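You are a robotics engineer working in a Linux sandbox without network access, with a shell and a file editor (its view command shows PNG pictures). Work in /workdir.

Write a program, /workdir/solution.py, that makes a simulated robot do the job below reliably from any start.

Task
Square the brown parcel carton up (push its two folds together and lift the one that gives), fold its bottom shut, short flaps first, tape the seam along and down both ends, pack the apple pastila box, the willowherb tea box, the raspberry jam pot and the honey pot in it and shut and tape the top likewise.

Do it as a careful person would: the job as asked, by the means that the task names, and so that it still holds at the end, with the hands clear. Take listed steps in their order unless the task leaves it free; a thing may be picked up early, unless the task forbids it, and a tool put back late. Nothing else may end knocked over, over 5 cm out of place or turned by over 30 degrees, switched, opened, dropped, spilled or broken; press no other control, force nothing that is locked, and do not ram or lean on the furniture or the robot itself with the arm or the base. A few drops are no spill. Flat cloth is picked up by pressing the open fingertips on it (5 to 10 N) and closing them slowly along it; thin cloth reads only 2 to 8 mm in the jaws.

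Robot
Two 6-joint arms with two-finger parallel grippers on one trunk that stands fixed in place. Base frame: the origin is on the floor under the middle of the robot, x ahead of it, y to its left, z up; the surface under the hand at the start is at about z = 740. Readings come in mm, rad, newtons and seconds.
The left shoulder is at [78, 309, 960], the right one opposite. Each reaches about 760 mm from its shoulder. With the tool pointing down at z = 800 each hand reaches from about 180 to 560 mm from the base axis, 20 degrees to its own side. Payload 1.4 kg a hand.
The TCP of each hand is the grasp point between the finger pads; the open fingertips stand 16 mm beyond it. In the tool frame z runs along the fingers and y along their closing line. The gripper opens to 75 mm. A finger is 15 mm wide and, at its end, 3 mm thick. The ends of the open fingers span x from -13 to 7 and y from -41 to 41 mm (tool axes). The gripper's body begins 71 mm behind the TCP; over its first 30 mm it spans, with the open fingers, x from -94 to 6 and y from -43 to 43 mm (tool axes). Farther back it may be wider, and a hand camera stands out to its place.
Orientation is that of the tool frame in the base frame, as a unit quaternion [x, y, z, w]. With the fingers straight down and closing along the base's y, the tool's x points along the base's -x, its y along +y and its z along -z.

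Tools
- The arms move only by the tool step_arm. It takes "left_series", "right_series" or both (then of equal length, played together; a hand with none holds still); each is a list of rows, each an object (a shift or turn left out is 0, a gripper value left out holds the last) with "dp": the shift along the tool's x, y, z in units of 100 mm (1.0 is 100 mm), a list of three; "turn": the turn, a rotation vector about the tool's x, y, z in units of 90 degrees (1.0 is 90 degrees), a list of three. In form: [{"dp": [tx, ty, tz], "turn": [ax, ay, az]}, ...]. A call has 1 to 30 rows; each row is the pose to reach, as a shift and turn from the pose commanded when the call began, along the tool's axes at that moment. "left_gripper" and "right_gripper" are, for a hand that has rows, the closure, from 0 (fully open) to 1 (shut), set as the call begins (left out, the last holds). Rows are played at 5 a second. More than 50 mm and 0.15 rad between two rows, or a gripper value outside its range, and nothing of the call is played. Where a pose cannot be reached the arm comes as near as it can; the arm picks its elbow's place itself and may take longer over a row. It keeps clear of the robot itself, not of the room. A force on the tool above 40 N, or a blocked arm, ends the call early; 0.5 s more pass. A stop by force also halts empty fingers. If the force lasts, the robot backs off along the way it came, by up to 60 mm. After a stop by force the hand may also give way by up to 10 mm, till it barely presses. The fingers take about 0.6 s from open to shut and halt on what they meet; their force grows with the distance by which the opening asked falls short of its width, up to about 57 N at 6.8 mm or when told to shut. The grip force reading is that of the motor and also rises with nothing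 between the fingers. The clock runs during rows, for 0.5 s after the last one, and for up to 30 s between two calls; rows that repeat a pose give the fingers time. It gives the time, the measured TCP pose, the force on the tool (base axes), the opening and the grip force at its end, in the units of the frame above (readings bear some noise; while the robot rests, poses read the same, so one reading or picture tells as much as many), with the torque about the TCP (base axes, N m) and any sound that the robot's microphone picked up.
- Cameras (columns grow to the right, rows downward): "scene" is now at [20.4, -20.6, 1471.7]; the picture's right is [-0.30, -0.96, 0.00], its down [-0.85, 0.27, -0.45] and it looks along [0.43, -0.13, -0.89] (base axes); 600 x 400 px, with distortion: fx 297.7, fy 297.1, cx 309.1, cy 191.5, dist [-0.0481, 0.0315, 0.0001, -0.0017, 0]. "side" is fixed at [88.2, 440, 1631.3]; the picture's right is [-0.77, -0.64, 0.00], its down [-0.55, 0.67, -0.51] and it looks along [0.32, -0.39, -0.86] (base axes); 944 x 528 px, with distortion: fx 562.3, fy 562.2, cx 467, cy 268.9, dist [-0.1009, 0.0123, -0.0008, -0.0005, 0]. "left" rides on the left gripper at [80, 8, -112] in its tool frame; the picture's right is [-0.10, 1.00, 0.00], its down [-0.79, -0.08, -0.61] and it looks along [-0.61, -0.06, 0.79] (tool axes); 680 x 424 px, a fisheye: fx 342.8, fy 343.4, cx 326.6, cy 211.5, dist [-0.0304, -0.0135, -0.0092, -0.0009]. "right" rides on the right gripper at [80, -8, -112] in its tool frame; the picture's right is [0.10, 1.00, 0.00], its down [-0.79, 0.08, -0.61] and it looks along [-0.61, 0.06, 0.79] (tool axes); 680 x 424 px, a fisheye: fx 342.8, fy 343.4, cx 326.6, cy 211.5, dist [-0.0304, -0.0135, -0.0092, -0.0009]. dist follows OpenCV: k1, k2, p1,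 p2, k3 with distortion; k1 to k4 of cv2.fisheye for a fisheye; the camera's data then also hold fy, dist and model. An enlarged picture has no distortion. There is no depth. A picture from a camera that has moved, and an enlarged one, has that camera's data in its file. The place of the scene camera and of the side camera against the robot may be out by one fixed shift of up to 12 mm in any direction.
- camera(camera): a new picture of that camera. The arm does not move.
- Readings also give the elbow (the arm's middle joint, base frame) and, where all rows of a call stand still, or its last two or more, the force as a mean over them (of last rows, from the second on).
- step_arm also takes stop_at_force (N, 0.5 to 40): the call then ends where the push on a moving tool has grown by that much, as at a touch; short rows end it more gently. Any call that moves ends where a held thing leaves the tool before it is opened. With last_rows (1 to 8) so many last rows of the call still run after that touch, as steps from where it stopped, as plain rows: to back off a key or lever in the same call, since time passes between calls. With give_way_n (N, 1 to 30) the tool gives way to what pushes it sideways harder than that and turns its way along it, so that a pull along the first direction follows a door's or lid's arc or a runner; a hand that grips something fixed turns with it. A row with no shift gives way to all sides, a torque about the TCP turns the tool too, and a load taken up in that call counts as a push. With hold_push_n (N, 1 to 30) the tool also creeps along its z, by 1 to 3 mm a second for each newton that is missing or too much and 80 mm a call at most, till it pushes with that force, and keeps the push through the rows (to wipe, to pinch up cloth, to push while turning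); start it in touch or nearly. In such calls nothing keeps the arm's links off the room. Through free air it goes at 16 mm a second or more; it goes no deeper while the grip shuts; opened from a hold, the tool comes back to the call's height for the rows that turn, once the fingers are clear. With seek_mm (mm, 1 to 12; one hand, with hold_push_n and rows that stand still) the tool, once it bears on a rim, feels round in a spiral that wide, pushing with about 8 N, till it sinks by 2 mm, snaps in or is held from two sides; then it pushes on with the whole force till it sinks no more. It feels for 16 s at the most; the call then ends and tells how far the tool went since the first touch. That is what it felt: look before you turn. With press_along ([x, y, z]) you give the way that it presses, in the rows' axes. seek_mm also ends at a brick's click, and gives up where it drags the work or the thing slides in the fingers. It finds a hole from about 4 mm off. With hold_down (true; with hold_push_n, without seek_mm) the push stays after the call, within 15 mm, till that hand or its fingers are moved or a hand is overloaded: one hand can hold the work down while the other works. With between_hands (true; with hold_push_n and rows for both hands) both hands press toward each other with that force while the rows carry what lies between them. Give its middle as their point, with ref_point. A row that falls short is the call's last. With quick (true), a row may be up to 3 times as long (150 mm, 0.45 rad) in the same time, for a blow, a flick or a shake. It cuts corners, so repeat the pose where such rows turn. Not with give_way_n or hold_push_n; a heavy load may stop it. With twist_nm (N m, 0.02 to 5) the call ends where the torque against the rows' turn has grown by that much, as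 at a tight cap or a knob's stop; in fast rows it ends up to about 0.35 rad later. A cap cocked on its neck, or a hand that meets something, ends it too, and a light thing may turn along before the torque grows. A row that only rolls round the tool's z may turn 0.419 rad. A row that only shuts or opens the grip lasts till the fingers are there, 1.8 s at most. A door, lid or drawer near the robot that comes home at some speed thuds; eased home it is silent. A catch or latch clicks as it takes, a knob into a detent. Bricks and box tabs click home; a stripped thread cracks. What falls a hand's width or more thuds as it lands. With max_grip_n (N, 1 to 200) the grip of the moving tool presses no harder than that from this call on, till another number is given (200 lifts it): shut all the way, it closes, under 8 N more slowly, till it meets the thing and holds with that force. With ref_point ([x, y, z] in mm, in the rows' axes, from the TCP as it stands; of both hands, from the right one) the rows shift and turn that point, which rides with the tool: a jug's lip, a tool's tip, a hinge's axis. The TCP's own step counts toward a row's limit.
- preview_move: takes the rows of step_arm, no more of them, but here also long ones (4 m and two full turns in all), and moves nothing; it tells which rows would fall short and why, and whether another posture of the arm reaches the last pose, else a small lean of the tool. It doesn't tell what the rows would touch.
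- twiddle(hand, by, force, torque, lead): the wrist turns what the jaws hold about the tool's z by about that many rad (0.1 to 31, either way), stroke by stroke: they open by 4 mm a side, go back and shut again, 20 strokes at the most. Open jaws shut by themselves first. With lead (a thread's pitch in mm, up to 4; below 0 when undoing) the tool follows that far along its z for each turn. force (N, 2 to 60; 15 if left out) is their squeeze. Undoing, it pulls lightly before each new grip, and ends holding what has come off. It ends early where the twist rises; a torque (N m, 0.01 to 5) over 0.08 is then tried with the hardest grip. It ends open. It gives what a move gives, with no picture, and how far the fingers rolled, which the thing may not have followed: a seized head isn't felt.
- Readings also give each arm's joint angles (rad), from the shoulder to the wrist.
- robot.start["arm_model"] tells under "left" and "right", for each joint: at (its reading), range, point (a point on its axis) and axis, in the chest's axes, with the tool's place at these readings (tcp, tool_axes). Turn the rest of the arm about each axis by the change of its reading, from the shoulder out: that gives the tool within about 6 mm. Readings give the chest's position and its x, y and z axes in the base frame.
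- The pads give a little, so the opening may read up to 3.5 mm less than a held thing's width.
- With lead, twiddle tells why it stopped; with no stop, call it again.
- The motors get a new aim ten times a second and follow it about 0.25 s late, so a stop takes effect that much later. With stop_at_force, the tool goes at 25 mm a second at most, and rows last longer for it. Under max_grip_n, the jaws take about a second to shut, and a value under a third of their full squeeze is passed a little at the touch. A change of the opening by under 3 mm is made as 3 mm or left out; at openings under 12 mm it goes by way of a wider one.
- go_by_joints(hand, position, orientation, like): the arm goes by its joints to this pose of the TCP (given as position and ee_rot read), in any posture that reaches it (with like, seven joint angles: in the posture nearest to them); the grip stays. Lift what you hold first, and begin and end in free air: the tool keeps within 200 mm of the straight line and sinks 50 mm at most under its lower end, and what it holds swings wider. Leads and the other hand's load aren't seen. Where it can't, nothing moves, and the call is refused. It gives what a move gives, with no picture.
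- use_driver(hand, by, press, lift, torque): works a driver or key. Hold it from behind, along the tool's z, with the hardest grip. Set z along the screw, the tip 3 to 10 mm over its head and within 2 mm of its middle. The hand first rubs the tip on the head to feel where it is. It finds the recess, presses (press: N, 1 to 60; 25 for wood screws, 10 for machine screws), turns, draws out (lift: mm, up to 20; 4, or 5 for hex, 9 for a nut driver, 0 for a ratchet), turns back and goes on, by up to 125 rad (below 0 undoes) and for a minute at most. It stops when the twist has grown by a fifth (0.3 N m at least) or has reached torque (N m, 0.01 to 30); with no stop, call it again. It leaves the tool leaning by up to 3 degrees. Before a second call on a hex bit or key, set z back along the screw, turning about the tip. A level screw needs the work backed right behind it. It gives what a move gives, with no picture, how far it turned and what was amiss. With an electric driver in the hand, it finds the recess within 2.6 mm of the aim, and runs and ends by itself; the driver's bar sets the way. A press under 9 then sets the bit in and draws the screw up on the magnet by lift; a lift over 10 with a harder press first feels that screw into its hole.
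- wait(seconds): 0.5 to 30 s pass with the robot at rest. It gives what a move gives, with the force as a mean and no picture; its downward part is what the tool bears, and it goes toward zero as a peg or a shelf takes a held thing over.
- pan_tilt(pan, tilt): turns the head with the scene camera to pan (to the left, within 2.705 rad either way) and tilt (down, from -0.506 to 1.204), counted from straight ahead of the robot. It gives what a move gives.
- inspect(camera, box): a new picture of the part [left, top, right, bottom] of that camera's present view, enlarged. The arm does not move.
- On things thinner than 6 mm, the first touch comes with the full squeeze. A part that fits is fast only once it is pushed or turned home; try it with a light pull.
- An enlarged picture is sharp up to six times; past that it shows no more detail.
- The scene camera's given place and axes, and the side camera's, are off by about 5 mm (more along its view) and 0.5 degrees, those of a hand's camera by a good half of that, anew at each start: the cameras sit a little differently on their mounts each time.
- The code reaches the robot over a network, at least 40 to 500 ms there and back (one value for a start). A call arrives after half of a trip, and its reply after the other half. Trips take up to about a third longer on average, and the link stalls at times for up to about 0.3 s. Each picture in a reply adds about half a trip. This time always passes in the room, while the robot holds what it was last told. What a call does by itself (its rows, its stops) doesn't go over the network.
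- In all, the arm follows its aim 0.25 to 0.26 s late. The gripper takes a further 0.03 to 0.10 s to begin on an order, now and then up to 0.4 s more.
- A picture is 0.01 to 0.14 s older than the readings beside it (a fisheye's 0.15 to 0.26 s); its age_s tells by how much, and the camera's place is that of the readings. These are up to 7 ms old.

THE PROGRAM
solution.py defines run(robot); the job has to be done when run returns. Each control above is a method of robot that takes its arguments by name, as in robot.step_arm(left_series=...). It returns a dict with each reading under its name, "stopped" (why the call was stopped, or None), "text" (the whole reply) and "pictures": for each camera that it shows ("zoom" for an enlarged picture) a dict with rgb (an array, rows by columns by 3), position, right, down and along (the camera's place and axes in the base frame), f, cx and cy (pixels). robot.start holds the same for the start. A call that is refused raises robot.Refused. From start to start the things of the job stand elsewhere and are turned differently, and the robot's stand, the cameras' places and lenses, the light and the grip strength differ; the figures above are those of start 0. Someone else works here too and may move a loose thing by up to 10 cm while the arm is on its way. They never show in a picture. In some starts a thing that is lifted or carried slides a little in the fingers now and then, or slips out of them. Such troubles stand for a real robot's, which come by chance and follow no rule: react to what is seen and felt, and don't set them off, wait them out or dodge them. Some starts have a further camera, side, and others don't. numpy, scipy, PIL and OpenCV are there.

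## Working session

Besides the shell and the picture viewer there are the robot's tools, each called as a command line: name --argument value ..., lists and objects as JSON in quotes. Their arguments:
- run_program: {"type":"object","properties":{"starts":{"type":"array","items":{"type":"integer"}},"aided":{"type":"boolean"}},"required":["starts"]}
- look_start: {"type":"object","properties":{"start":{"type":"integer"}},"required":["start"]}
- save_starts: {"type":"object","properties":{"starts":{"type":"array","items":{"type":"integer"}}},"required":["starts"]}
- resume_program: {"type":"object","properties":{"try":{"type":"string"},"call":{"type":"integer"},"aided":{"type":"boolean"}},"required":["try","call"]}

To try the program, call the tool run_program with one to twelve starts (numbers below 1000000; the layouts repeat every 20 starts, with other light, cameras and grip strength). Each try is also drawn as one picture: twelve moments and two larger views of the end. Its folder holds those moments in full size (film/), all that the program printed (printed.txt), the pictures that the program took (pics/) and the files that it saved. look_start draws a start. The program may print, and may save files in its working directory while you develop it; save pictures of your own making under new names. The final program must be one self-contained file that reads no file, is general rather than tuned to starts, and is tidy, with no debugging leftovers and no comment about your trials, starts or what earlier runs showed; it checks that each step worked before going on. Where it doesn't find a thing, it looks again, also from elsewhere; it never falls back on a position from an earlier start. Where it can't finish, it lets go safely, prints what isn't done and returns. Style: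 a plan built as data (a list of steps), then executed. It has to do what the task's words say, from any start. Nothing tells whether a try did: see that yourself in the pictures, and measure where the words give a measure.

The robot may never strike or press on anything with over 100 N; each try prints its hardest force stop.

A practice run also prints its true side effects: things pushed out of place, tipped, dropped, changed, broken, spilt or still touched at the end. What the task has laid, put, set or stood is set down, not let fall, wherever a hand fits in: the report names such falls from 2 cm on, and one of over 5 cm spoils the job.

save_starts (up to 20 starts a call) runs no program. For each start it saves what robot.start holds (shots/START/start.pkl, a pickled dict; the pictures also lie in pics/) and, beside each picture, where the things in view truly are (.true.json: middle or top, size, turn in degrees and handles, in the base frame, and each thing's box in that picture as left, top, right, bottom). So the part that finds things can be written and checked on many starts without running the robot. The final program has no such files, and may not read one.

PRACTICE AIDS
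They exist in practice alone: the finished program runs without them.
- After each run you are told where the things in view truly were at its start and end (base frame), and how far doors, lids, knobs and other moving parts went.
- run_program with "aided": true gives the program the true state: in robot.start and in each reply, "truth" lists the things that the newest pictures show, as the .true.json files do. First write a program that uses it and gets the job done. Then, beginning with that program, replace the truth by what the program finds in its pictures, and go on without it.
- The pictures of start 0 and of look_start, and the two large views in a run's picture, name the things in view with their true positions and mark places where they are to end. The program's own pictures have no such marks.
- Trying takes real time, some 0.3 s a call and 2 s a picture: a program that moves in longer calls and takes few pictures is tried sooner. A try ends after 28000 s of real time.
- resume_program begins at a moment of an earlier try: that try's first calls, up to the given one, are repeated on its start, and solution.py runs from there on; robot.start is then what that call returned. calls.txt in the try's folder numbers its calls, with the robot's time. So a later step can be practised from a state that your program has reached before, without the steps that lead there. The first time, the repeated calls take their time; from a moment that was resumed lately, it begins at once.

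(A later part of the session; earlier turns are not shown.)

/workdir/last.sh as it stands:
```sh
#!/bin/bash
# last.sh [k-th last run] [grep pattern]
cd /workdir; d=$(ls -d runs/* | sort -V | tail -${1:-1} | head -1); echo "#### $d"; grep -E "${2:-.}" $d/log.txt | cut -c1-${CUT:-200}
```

run_program --starts '[19]' --aided true

```text
start 19: the program ran to its end; ended at 102 s after 70 calls; force stops 0; side effects: none; picture: runs/046_start19/film.png
truly, at the start (base frame, mm): brown parcel carton middle [420.0, -174.0, 742.0], turned -100.0 degrees; apple pastila box middle [506.0, 99.0, 765.0], turned -68.0 degrees; brown parcel carton inside top [376.0, -166.0, 813.0], turned -100.0 degrees; willowherb tea box middle [583.0, 131.0, 783.0], turned -68.0 degrees; raspberry jam pot middle [408.0, 106.0, 785.0], turned -68.0 degrees; honey pot middle [441.0, 25.0, 785.0], turned -68.0 degrees; brown parcel carton left bottom flap middle [344.0, -130.0, 748.0], turned to 0.0 degrees (shut 90.0, open 0.0); brown parcel carton front bottom flap middle [335.0, -159.0, 742.0], turned to 0.0 degrees (shut 90.0, open 0.0); brown parcel carton left wall middle [425.0, -145.0, 748.0], turned to 2.0 degrees (shut 90.0, open 0.0); brown parcel carton back bottom flap middle [310.0, -297.0, 751.0], turned to 0.0 degrees (shut 90.0, open 0.0); brown parcel carton right bottom flap middle [309.0, -327.0, 744.0], turned to -0.0 degrees (shut 90.0, open 0.0); brown parcel carton back wall middle [395.0, -312.0, 751.0], turned to 178.0 degrees (shut 90.0, open 0.0); brown parcel carton left top flap middle [506.0, -159.0, 748.0], turned to 0.0 degrees (shut 90.0, open 0.0); brown parcel carton right wall middle [390.0, -342.0, 744.0], turned to 2.0 degrees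 (shut 90.0, open 0.0); brown parcel carton front top flap middle [505.0, -189.0, 742.0], turned to 0.0 degrees (shut 90.0, open 0.0); brown parcel carton back top flap middle [480.0, -327.0, 751.0], turned to 0.0 degrees (shut 90.0, open 0.0)
truly, at the end (base frame, mm): brown parcel carton middle [414.0, -128.0, 742.0], turned -95.0 degrees; apple pastila box middle [511.0, 103.0, 765.0], turned -71.0 degrees; brown parcel carton inside top [370.0, -123.0, 813.0], turned -95.0 degrees; willowherb tea box middle [584.0, 131.0, 783.0], turned -68.0 degrees; raspberry jam pot middle [406.0, 107.0, 785.0], turned -68.0 degrees; honey pot middle [452.0, 79.0, 773.0], turned -13.0 degrees; brown parcel carton left bottom flap middle [335.0, -90.0, 748.0], turned to 0.1 degrees (shut 90.0, open 0.0); brown parcel carton left wall middle [417.0, -98.0, 748.0], turned to 2.0 degrees (shut 90.0, open 0.0); brown parcel carton right top flap middle [480.0, -305.0, 744.0], turned to 0.1 degrees (shut 90.0, open 0.0); brown parcel carton back top flap middle [487.0, -275.0, 751.0], turned to 0.1 degrees (shut 90.0, open 0.0); brown parcel carton front bottom flap middle [328.0, -119.0, 742.0], turned to 0.1 degrees (shut 90.0, open 0.0); brown parcel carton right wall middle [398.0, -297.0, 744.0], turned to 2.0 degrees (shut 90.0, open 0.0); brown parcel carton back wall middle [401.0, -267.0, 751.0], turned to 178.0 degrees (shut 90.0, open 0.0); brown parcel carton left top flap middle [499.0, -105.0, 748.0], turned to 0.0 degrees (shut 90.0, open 0.0); brown parcel carton front top flap middle [500.0, -136.0, 742.0], turned to 0.2 degrees (shut 90.0, open 0.0); brown parcel carton right bottom flap middle [316.0, -289.0, 744.0], turned to 0.0 degrees (shut 90.0, open 0.0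)
truly, parts that move: brown parcel carton left bottom flap turns from 90 (shut) to 0 (open) degrees: 0 at the start, 0 to 0.1 on the way, 0.1 at the end; brown parcel carton front bottom flap turns from 90 (shut) to 0 (open) degrees: 0 at the start, 0 to 0.1 on the way, 0.1 at the end; brown parcel carton left wall turns from 90 (shut) to 0 (open) degrees: 2 at the start, 2 to 2 on the way, 2 at the end; brown parcel carton back bottom flap turns from 90 (shut) to 0 (open) degrees: 0 at the start, 0 to 0.2 on the way, 0.2 at the end; brown parcel carton right bottom flap turns from 90 (shut) to 0 (open) degrees: -0 at the start, -0 to -0 on the way, 0 at the end; brown parcel carton back wall turns from 90 (shut) to 0 (open) degrees: 178 at the start, 178 to 178 on the way, 178 at the end; brown parcel carton left top flap turns from 90 (shut) to 0 (open) degrees: 0 at the start, 0 to 0 on the way, 0 at the end; brown parcel carton right wall turns from 90 (shut) to 0 (open) degrees: 2 at the start, 2 to 2 on the way, 2 at the end
```

```bash
cd /workdir && ./last.sh | tail -n +13
```

```text
=== 2 @18 slide the flat carton clear t=23 cpu=1
[19] approach:388 R(408,-242,829) e(0,1,-3) F(3,-1,1) o75 | c(420,-174,742) y-10 t0
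[23] slide_flat_carton:454 R(406,-242,751) e(-2,0,4) F(-1,1,10) o75 | c(420,-174,744) y-10 t1
[24] slide_flat_carton:455 R(411,-276,751) e(-4,4,4) F(-2,2,8) o74 | c(412,-204,745) y0 t2
[25] slide_flat_carton:456 R(412,-281,815) e(-3,-1,-2) F(-1,0,-1) o75 | c(412,-205,742) y0 t0
=== 3 @27 open the carton t=32 cpu=1
[28] approach:388 L(405,-97,858) e(3,-6,3) F(-4,4,-1) o0 R(406,-468,827) e(0,0,0) F(-2,2,-1) o14 | c(412,-205,742) y0 t0
[31] open_carton:476 L(401,-95,763) e(-1,-4,3) F(1,0,0) o0 R(404,-466,763) e(-2,2,-1) F(-3,2,0) o14 | c(412,-205,742) y0 t0
[32] open_carton:476 L(398,-91,756) e(-4,0,-4) F(0,-1,0) o0 R(407,-470,764) e(1,-2,0) F(-3,3,0) o14 | c(412,-205,742) y0 t0
[33] open_carton:477 L(399,-93,745) e(-3,-2,13) F(-2,2,5) o0 R(409,-470,744) e(3,-2,7) F(-1,-1,6) o14 | c(412,-205,742) y0 t0
[34] open_carton:480 L(400,-200,806) e(-2,-92,61) F(-2,2,1) o0 R(384,-359,765) e(-22,92,22) F(2,-4,-2) o15 | c(414,-128,747) y-5 t2
[35] open_carton:484 L(397,-176,778) e(-5,-68,32) F(0,0,-1) o0 R(386,-364,801) e(-20,79,17) F(1,-1,-1) o14 | c(414,-128,742) y-5 t0
[36] open_carton:484 L(401,-151,762) e(-1,-43,16) F(-1,0,0) o0 R(394,-374,829) e(-12,48,7) F(2,-1,0) o14 | c(414,-128,742) y-5 t0
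[37] open_carton:484 L(402,-143,761) e(0,-35,15) F(1,-3,0) o0 R(397,-367,848) e(-9,30,1) F(1,-1,1) o14 | c(414,-128,742) y-5 t0
[38] open_carton:484 L(402,-135,759) e(0,-27,14) F(1,-2,2) o0 R(400,-353,863) e(-6,20,1) F(2,-1,0) o14 | c(414,-128,742) y-5 t0
[39] open_carton:484 L(400,-139,758) e(0,-11,13) F(-2,4,4) o0 R(400,-352,871) e(-4,13,-1) F(2,-1,0) o14 | c(414,-129,742) y-5 t0
[40] open_carton:484 L(402,-137,758) e(2,-9,13) F(1,-1,5) o0 R(404,-324,876) e(0,7,-1) F(4,-2,0) o14 | c(414,-129,742) y-5 t0
=== 4 @40 square it t=50 cpu=1
[44] set_corners:505 L(403,-137,759) e(3,-9,14) F(-1,-1,2) o0 R(397,-234,866) e(-1,-2,-10) F(2,1,0) o14 | c(414,-129,742) y-5 t0
[45] set_corners:506 L(419,-70,912) e(0,2,-1) F(-3,1,0) o0 | c(414,-128,742) y-5 t0
[46] set_corners:507 L(422,-72,913) e(3,-1,0) F(0,0,0) o50 R(401,-190,858) e(-2,-5,-8) F(-1,1,1) o14 | c(414,-128,742) y-5 t0
[47] set_corners:508 L(412,-57,857) e(-7,10,-19) F(2,0,1) o50 | c(414,-128,742) y-5 t0
[48] set_corners:509 L(410,1,811) e(-14,21,-35) F(-1,0,1) o50 R(401,-227,926) e(2,-2,1) F(0,0,-2) o14 | c(414,-128,742) y-5 t0
[50] set_corners:511 L(417,-115,930) e(2,5,-7) F(0,0,-2) o50 | c(414,-128,742) y-5 t0
[51] set_corners:512 L(283,483,964) e(1,1,-1) F(1,1,0) o50 R(191,-572,974) e(0,0,-1) F(0,1,-1) o14 | c(414,-128,742) y-5 t0
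=== 5 @54 stand it bottom up t=81 cpu=1
[55] approach:388 L(391,19,931) e(2,0,1) F(-2,2,0) o0 R(361,-267,930) e(-2,1,0) F(-1,0,1) o0 | c(414,-128,742) y-5 t0
[59] stand_carton:530 L(384,-71,768) e(3,0,1) F(-3,2,1) o0 R(358,-318,859) e(-1,0,0) F(0,0,1) o0 | c(414,-128,742) y-5 t0
[60] stand_carton:530 L(384,-73,769) e(3,-2,2) F(0,0,0) o0 | c(414,-128,742) y-5 t0
[61] stand_carton:531 L(381,-105,783) e(2,-14,16) F(-2,2,1) o0 R(357,-289,859) e(-4,9,0) F(1,-2,-1) o0 | c(414,-128,742) y-5 t0
[62] stand_carton:532 L(381,-106,815) e(2,-16,11) F(0,0,-2) o0 R(359,-289,898) e(-2,9,2) F(0,1,-1) o0 | c(414,-128,742) y-5 t0
[63] stand_carton:533 L(310,-101,934) e(6,-10,9) F(2,-3,0) o0 R(385,-287,930) e(-11,12,5) F(-2,1,-1) o0 | c(414,-128,742) y-5 t0
[64] stand_carton:535 L(320,-101,917) e(6,-10,9) F(0,-1,0) o0 R(396,-287,914) e(-10,12,6) F(-2,1,0) o0 | c(414,-128,742) y-5 t0
[65] stand_carton:535 L(350,-103,918) e(6,-12,12) F(-3,2,0) o0 R(428,-286,911) e(-8,13,5) F(0,0,0) o0 | c(414,-128,742) y-5 t0
[66] stand_carton:535 L(385,-104,906) e(6,-13,12) F(-3,2,0) o0 R(461,-285,900) e(-10,14,6) F(-3,0,0) o0 | c(414,-128,742) y-5 t0
[67] stand_carton:536 L(376,-61,891) e(-3,0,-5) F(2,-1,0) o0 R(470,-327,896) e(-1,2,0) F(-1,1,0) o0 | c(414,-128,742) y-5 t0
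TROUBLE carton not standing [ 407.5 -197.5  746.5]
```

```bash
cd /workdir && ls && wc -l src/*.py
```

```text
__pycache__
dev
last.sh
mk.sh
pic.sh
pics
runs
shots
solution.py
src
start0
view
  276 src/a_arms.py
   47 src/b_things.py
   30 src/c_truth.py
  261 src/d_job.py
   67 src/z_dev.py
  681 total
```

```bash
cd /workdir && cat src/a_arms.py src/b_things.py
```

```text
"""Make up a parcel carton with two arms, pack four goods in it and tape it shut.

Lengths are in mm, angles in degrees and forces in newtons, all in the base frame, unless a
name says otherwise. The job is the list PLAN at the end of the file; run() executes it.
"""
from dataclasses import dataclass, field, replace

import cv2
import numpy as np
from scipy import ndimage, optimize
from scipy.spatial.transform import Rotation

TABLE = 740.0
X, Y, Z = np.eye(3)
HANDS = ("left", "right")


class Trouble(Exception):
    """A step did not come out as it should."""


# ---------------------------------------------------------------- geometry

def vec(*values):
    return np.array(values, float)


def unit(v):
    return v / np.linalg.norm(v)


def cos_sin(angle):
    return np.cos(np.radians(angle)), np.sin(np.radians(angle))


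def wrap(angle, period=360):
    return (angle + period / 2) % period - period / 2


def turn(axis, angle):
    return cv2.Rodrigues(unit(axis) * np.radians(angle))[0]


def rotvec(R):
    return Rotation.from_matrix(R).as_rotvec()


def heading(yaw, pitch, roll=0):
    """Tool axes for fingers that head along yaw, are pitched down and rolled about themselves."""
    return turn(Z, yaw) @ turn(Y, pitch + 90) @ turn(Z, roll)


@dataclass
class Place:
    """An upright frame on the table: x away from the robot, y to its left when yaw is 0."""
    x: float
    y: float
    yaw: float = 0.0

    @property
    def R(self):
        return turn(Z, self.yaw)

    def at(self, x=0.0, y=0.0, z=0.0):
        return vec(self.x, self.y, TABLE) + self.R @ vec(x, y, z)

    def local(self, point):
        return self.R.T @ (point - self.at())

    def near(self, other, distance, angle):
        return (np.hypot(self.x - other.x, self.y - other.y) < distance
                and abs(wrap(self.yaw - other.yaw)) < angle)


# ---------------------------------------------------------------- arms

SHOULDER = {"left": vec(60, 300, 960), "right": vec(60, -300, 960)}
UPPER_ARM, FOREARM, FOREARM_BEND = 264.0, np.hypot(245, 60), np.arctan2(60, 245)
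WRIST_TO_TCP = vec(44, 0, 166.3)
JOINT_LOW = vec(-2.57, -1.52, 0.05, -1.52, 0.05, -2.04)
JOINT_HIGH = vec(2.57, 2.04, 3.04, 1.52, 3.09, 2.04)
STIFFNESS = vec(80, 80, 80, 10, 10, 10)               # N m per rad
FRICTION = vec(0.3, 0.85, 0.85, 0.09, 0.07, 0.05)     # N m
FINGERTIP = vec(0, 0, 16)


@dataclass
class Goal:
    """A pose of the TCP, with the force and torque (N, N m) that the tool is to exert there."""
    p: np.ndarray
    R: np.ndarray
    wrench: np.ndarray = field(default_factory=lambda: np.zeros(6))

    @property
    def tip(self):
        return self.p + self.R @ FINGERTIP

    def pushing(self, force, at=None):
        lever = ((self.tip if at is None else at) - self.p) / 1000
        return Goal(self.p, self.R, self.wrench + np.r_[force, np.cross(lever, force)])

    def shifted(self, shift):
        return Goal(self.p + shift, self.R, self.wrench)

    def toward(self, other, share):
        R = self.R @ Rotation.from_rotvec(rotvec(self.R.T @ other.R) * share).as_matrix()
        return Goal(self.p + (other.p - self.p) * share, R,
                    self.wrench + (other.wrench - self.wrench) * share)

    def rows_to(self, other, step):
        """How many rows the way to the other pose takes, as a real number."""
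        return max(np.linalg.norm(other.p - self.p) / step,
                   np.linalg.norm(rotvec(self.R.T @ other.R)) / 0.14)


def tip_at(point, R, spot=FINGERTIP):
    """The goal that puts a spot of the tool on a point."""
    return Goal(point - R @ spot, R)


def solve_joints(hand, goal):
    """Joint angles (rad) for a pose, and the room (rad) that is left to the arm's limits."""
    wrist = goal.p - goal.R @ WRIST_TO_TCP - SHOULDER[hand]
    azimuth = np.arctan2(wrist[1], wrist[0])
    out = vec(np.cos(azimuth), np.sin(azimuth), 0)
    fingers = goal.R[:, 2]
    pitch = np.arctan2(-fingers[2], fingers @ out)
    yaw = np.arccos(np.clip(fingers[1] * out[0] - fingers[0] * out[1], -1, 1))
    unrolled = -np.cos(pitch) * Z - np.sin(pitch) * out
    roll = np.arctan2(-unrolled @ goal.R[:, 1], unrolled @ goal.R[:, 0])
    ahead, up = wrist @ out - 20 - 74 * np.cos(pitch), wrist[2] + 74 * np.sin(pitch)
    slack = 510 - np.hypot(ahead, up)
    span = np.clip(510 - slack, 60, 510)
    rise = np.arctan2(up, ahead) + np.arccos(
        (UPPER_ARM ** 2 + span ** 2 - FOREARM ** 2) / (2 * UPPER_ARM * span))
    droop = FOREARM_BEND - np.arctan2(up - UPPER_ARM * np.sin(rise), ahead - UPPER_ARM * np.cos(rise))
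    q = vec(azimuth, np.pi / 2 - rise, droop + rise, pitch - droop, yaw, roll)
    return q, min((q - JOINT_LOW).min(), (JOINT_HIGH - q).min(), slack / 100)


def joints(hand, goal):
    return solve_joints(hand, goal)[0]


def room(hand, goals):
    return min(solve_joints(hand, goal)[1] for goal in goals)


def pose_of(hand, q):
    out = vec(np.cos(q[0]), np.sin(q[0]), 0)
    droop = q[1] + q[2] - np.pi / 2
    pitch = droop + q[3]
    ahead = 20 + UPPER_ARM * np.sin(q[1]) + FOREARM * np.cos(FOREARM_BEND - droop) + 74 * np.cos(pitch)
    up = UPPER_ARM * np.cos(q[1]) + FOREARM * np.sin(FOREARM_BEND - droop) - 74 * np.sin(pitch)
    azimuth, pitch, yaw, roll = np.degrees([q[0], pitch, q[4], q[5]])
    R = heading(azimuth, pitch) @ turn(X, yaw - 90) @ turn(Z, roll)
    return Goal(SHOULDER[hand] + out * ahead + Z * up + R @ WRIST_TO_TCP, R)


def jacobian(hand, q):
    here, columns = pose_of(hand, q), []
    for nudge in 1e-5 * np.eye(6):
        there = pose_of(hand, q + nudge)
        spin = there.R @ here.R.T
        columns.append(np.r_[(there.p - here.p) / 1000, spin[2, 1], spin[0, 2], spin[1, 0]] / 1e-5)
    return np.array(columns).T


class Arms:
    """Moves the soft arms. Each command leads its goal by what the joints give under the
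    wanted push and under their own friction, and by a trim that takes out what is left."""

    def __init__(self, robot):
        self.robot, self.reading = robot, robot.start
        self.goal = {hand: self.pose(hand) for hand in HANDS}
        self.command = dict(self.goal)
        self.drag = {hand: np.zeros(6) for hand in HANDS}
        self.trim = {hand: np.zeros(6) for hand in HANDS}
        self.sounds = ""

    def pose(self, hand):
        return Goal(vec(*self.reading[hand + "_position"]),
                    Rotation.from_quat(self.reading[hand + "_ee_rot"]).as_matrix())

    def opening(self, hand):
        return self.reading[hand + "_opening"]

    def note(self, reply):
        self.reading = reply
        self.sounds += " " + str(reply.get("heard", ""))

    def heard(self):
        """The sounds since this was last asked."""
        sounds, self.sounds = self.sounds, ""
        return sounds

    def wait(self, seconds):
        self.note(self.robot.wait(seconds=seconds))

    def move(self, left=None, right=None, step=40, jaws=None, hold=0, **options):
        """Go straight through the goals of each hand, both in step. False if stopped on the way."""
        ways = {hand: way if isinstance(way, list) else [way]
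                for hand, way in zip(HANDS, (left, right)) if way is not None}
        for hand in jaws or {}:
            ways.setdefault(hand, [self.goal[hand]])
        rows = []
        for leg in range(max(map(len, ways.values()))):
            begin = dict(self.goal)
            end = {hand: way[min(leg, len(way) - 1)] for hand, way in ways.items()}
            count = int(max(begin[hand].rows_to(end[hand], step) for hand in ways)) + 1
            for k in range(1, count + 1):
                last = rows[-1] if rows else self.command
                row = {hand: self.lead(hand, begin[hand].toward(end[hand], k / count)) for hand in ways}
                parts = int(max(last[hand].rows_to(row[hand], min(step + 15, 49)) for hand in ways)) + 1
                rows += [{hand: last[hand].toward(row[hand], j / parts) for hand in ways}
                         for j in range(1, parts + 1)]
        rows += rows[-1:] * hold
        for hand, opening in (jaws or {}).items():
            options[hand + "_gripper"] = 1 - opening / 75
        return all(self.play(rows[first:first + 30], options) for first in range(0, len(rows), 30))

    def lead(self, hand, goal):
        """Take this goal as the hand's next one and give the command for it."""
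        q = joints(hand, goal)
        self.drag[hand] = np.clip(self.drag[hand] + (q - joints(hand, self.goal[hand])) / 0.004, -1, 1)
        self.goal[hand] = goal
        torque = FRICTION * self.drag[hand]
        if goal.wrench.any():
            torque = torque + jacobian(hand, q).T @ goal.wrench
        q = np.clip(q + torque / STIFFNESS + self.trim[hand], JOINT_LOW, JOINT_HIGH)
        return pose_of(hand, q)

    def play(self, rows, options):
        series = {}
        for hand in rows[0]:
            begin = self.command[hand]
            series[hand + "_series"] = [
                {"dp": (begin.R.T @ (row[hand].p - begin.p) / 100).tolist(),
                 "turn": (rotvec(begin.R.T @ row[hand].R) / (np.pi / 2)).tolist()} for row in rows]
        self.note(self.robot.step_arm(**series, **options))
        self.command.update(rows[-1])
        if not self.reading["stopped"] and "out of reach" not in self.reading["text"]:
            return True
        for hand in rows[0]:
            self.command[hand] = self.goal[hand] = self.pose(hand)
            self.drag[hand], self.trim[hand] = np.zeros(6), np.zeros(6)
        return False

    def swing(self, left=None, right=None, **options):
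        """Go through free air by the joints."""
        ends = {hand: goal for hand, goal in zip(HANDS, (left, right)) if goal is not None}
        for _ in range(2):
            spans = {hand: (joints(hand, self.goal[hand]), joints(hand, end)) for hand, end in ends.items()}
            count = int(max(np.abs(b - a).max() for a, b in spans.values()) / 0.35) + 1
            ways = {}
            for hand, (a, b) in spans.items():
                self.trim[hand] = np.zeros(6)
                ways[hand] = [replace(pose_of(hand, a + (b - a) * share),
                                      wrench=self.goal[hand].toward(ends[hand], share).wrench)
                              for share in np.arange(1, count + 1) / count]
            if self.move(**ways, **options):
                return
        raise Trouble("an arm was stopped on its way")

    def reach(self, left=None, right=None, **options):
        """Move, then take out what the hands have fallen short by."""
        arrived = self.move(left, right, **options)
        off = {hand: self.goal[hand] for hand, way in zip(HANDS, (left, right)) if way is not None
               and np.linalg.norm(self.goal[hand].tip - self.pose(hand).tip) > 2.5}
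        for hand, goal in off.items():
            self.correct(hand, goal)
        return arrived and (not off or self.move(**off))

    def correct(self, hand, goal, gain=0.9):
        miss = joints(hand, goal) - joints(hand, self.pose(hand))
        self.trim[hand] = np.clip(self.trim[hand] + gain * miss, -0.06, 0.06)


# ---------------------------------------------------------------- the things

LENGTH, WIDTH, FLAP, CARD = 200.0, 140.0, 70.0, 3.5
SHORT_HINGE, LONG_HINGE = 47.0, 50.5                  # from the middle of the walls
MIDDLE_HEIGHT = {"bottom": 121.0, "top": 54.0}        # with that end of the carton up


@dataclass
class Carton:
    """Lying, the place is the middle of the wall on the table; standing, that of the footprint."""
    place: Place
    end_up: str = ""                                  # "" while it lies, "bottom" or "top"
    corner: float = 2.0                               # the angle at its folds, 90 when square
    flaps: tuple = (0.0, 0.0, 0.0, 0.0)               # upper left, right, far, near; 90 when shut

    def at(self, x=0.0, y=0.0, z=0.0):
        """A point of the standing carton, z counted from its shut upper face."""
        return self.place.at(x, y, MIDDLE_HEIGHT[self.end_up] + LONG_HINGE + CARD + z)


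@dataclass
class Good:
    name: str
    size: tuple                                       # across the jaws, along them, height
    colour: str
    squeeze: float
    slot: tuple                                       # x and y of its foot in the carton
    hand_yaw: float                                   # of the hand in the carton
    lean: tuple                                       # of the hand toward x and y there

    @property
    def round(self):
        return self.size[0] == self.size[1]


PASTILA = Good("apple pastila box", (45, 110, 35), "pink", 12, (38, 36), -90, (-13, 0))
TEA = Good("willowherb tea box", (45, 75, 70), "green", 12, (-36, 50), -90, (11, 0))
JAM = Good("raspberry jam pot", (52, 52, 74), "red", 25, (-35, -64), 0, (0, 12))
HONEY = Good("honey pot", (52, 52, 74), "yellow", 25, (35, -64), -180, (0, 12))
BOARD = 8.0

# The tape gun's own frame: x toward its nose, z up while it lies on its side plate.
GUN_HEIGHT, GUN_WEIGHT = 29.0, 4.2
GUN_MASS_CENTRE, ROLLER, ROLLER_RADIUS = vec(10, -10, 0), vec(141.5, -50.5, 0), 12.0
HANDLE_MIDDLE, HANDLE_NECK = vec(-80, -17.3, -5), vec(-46, -17.3, -5)
```

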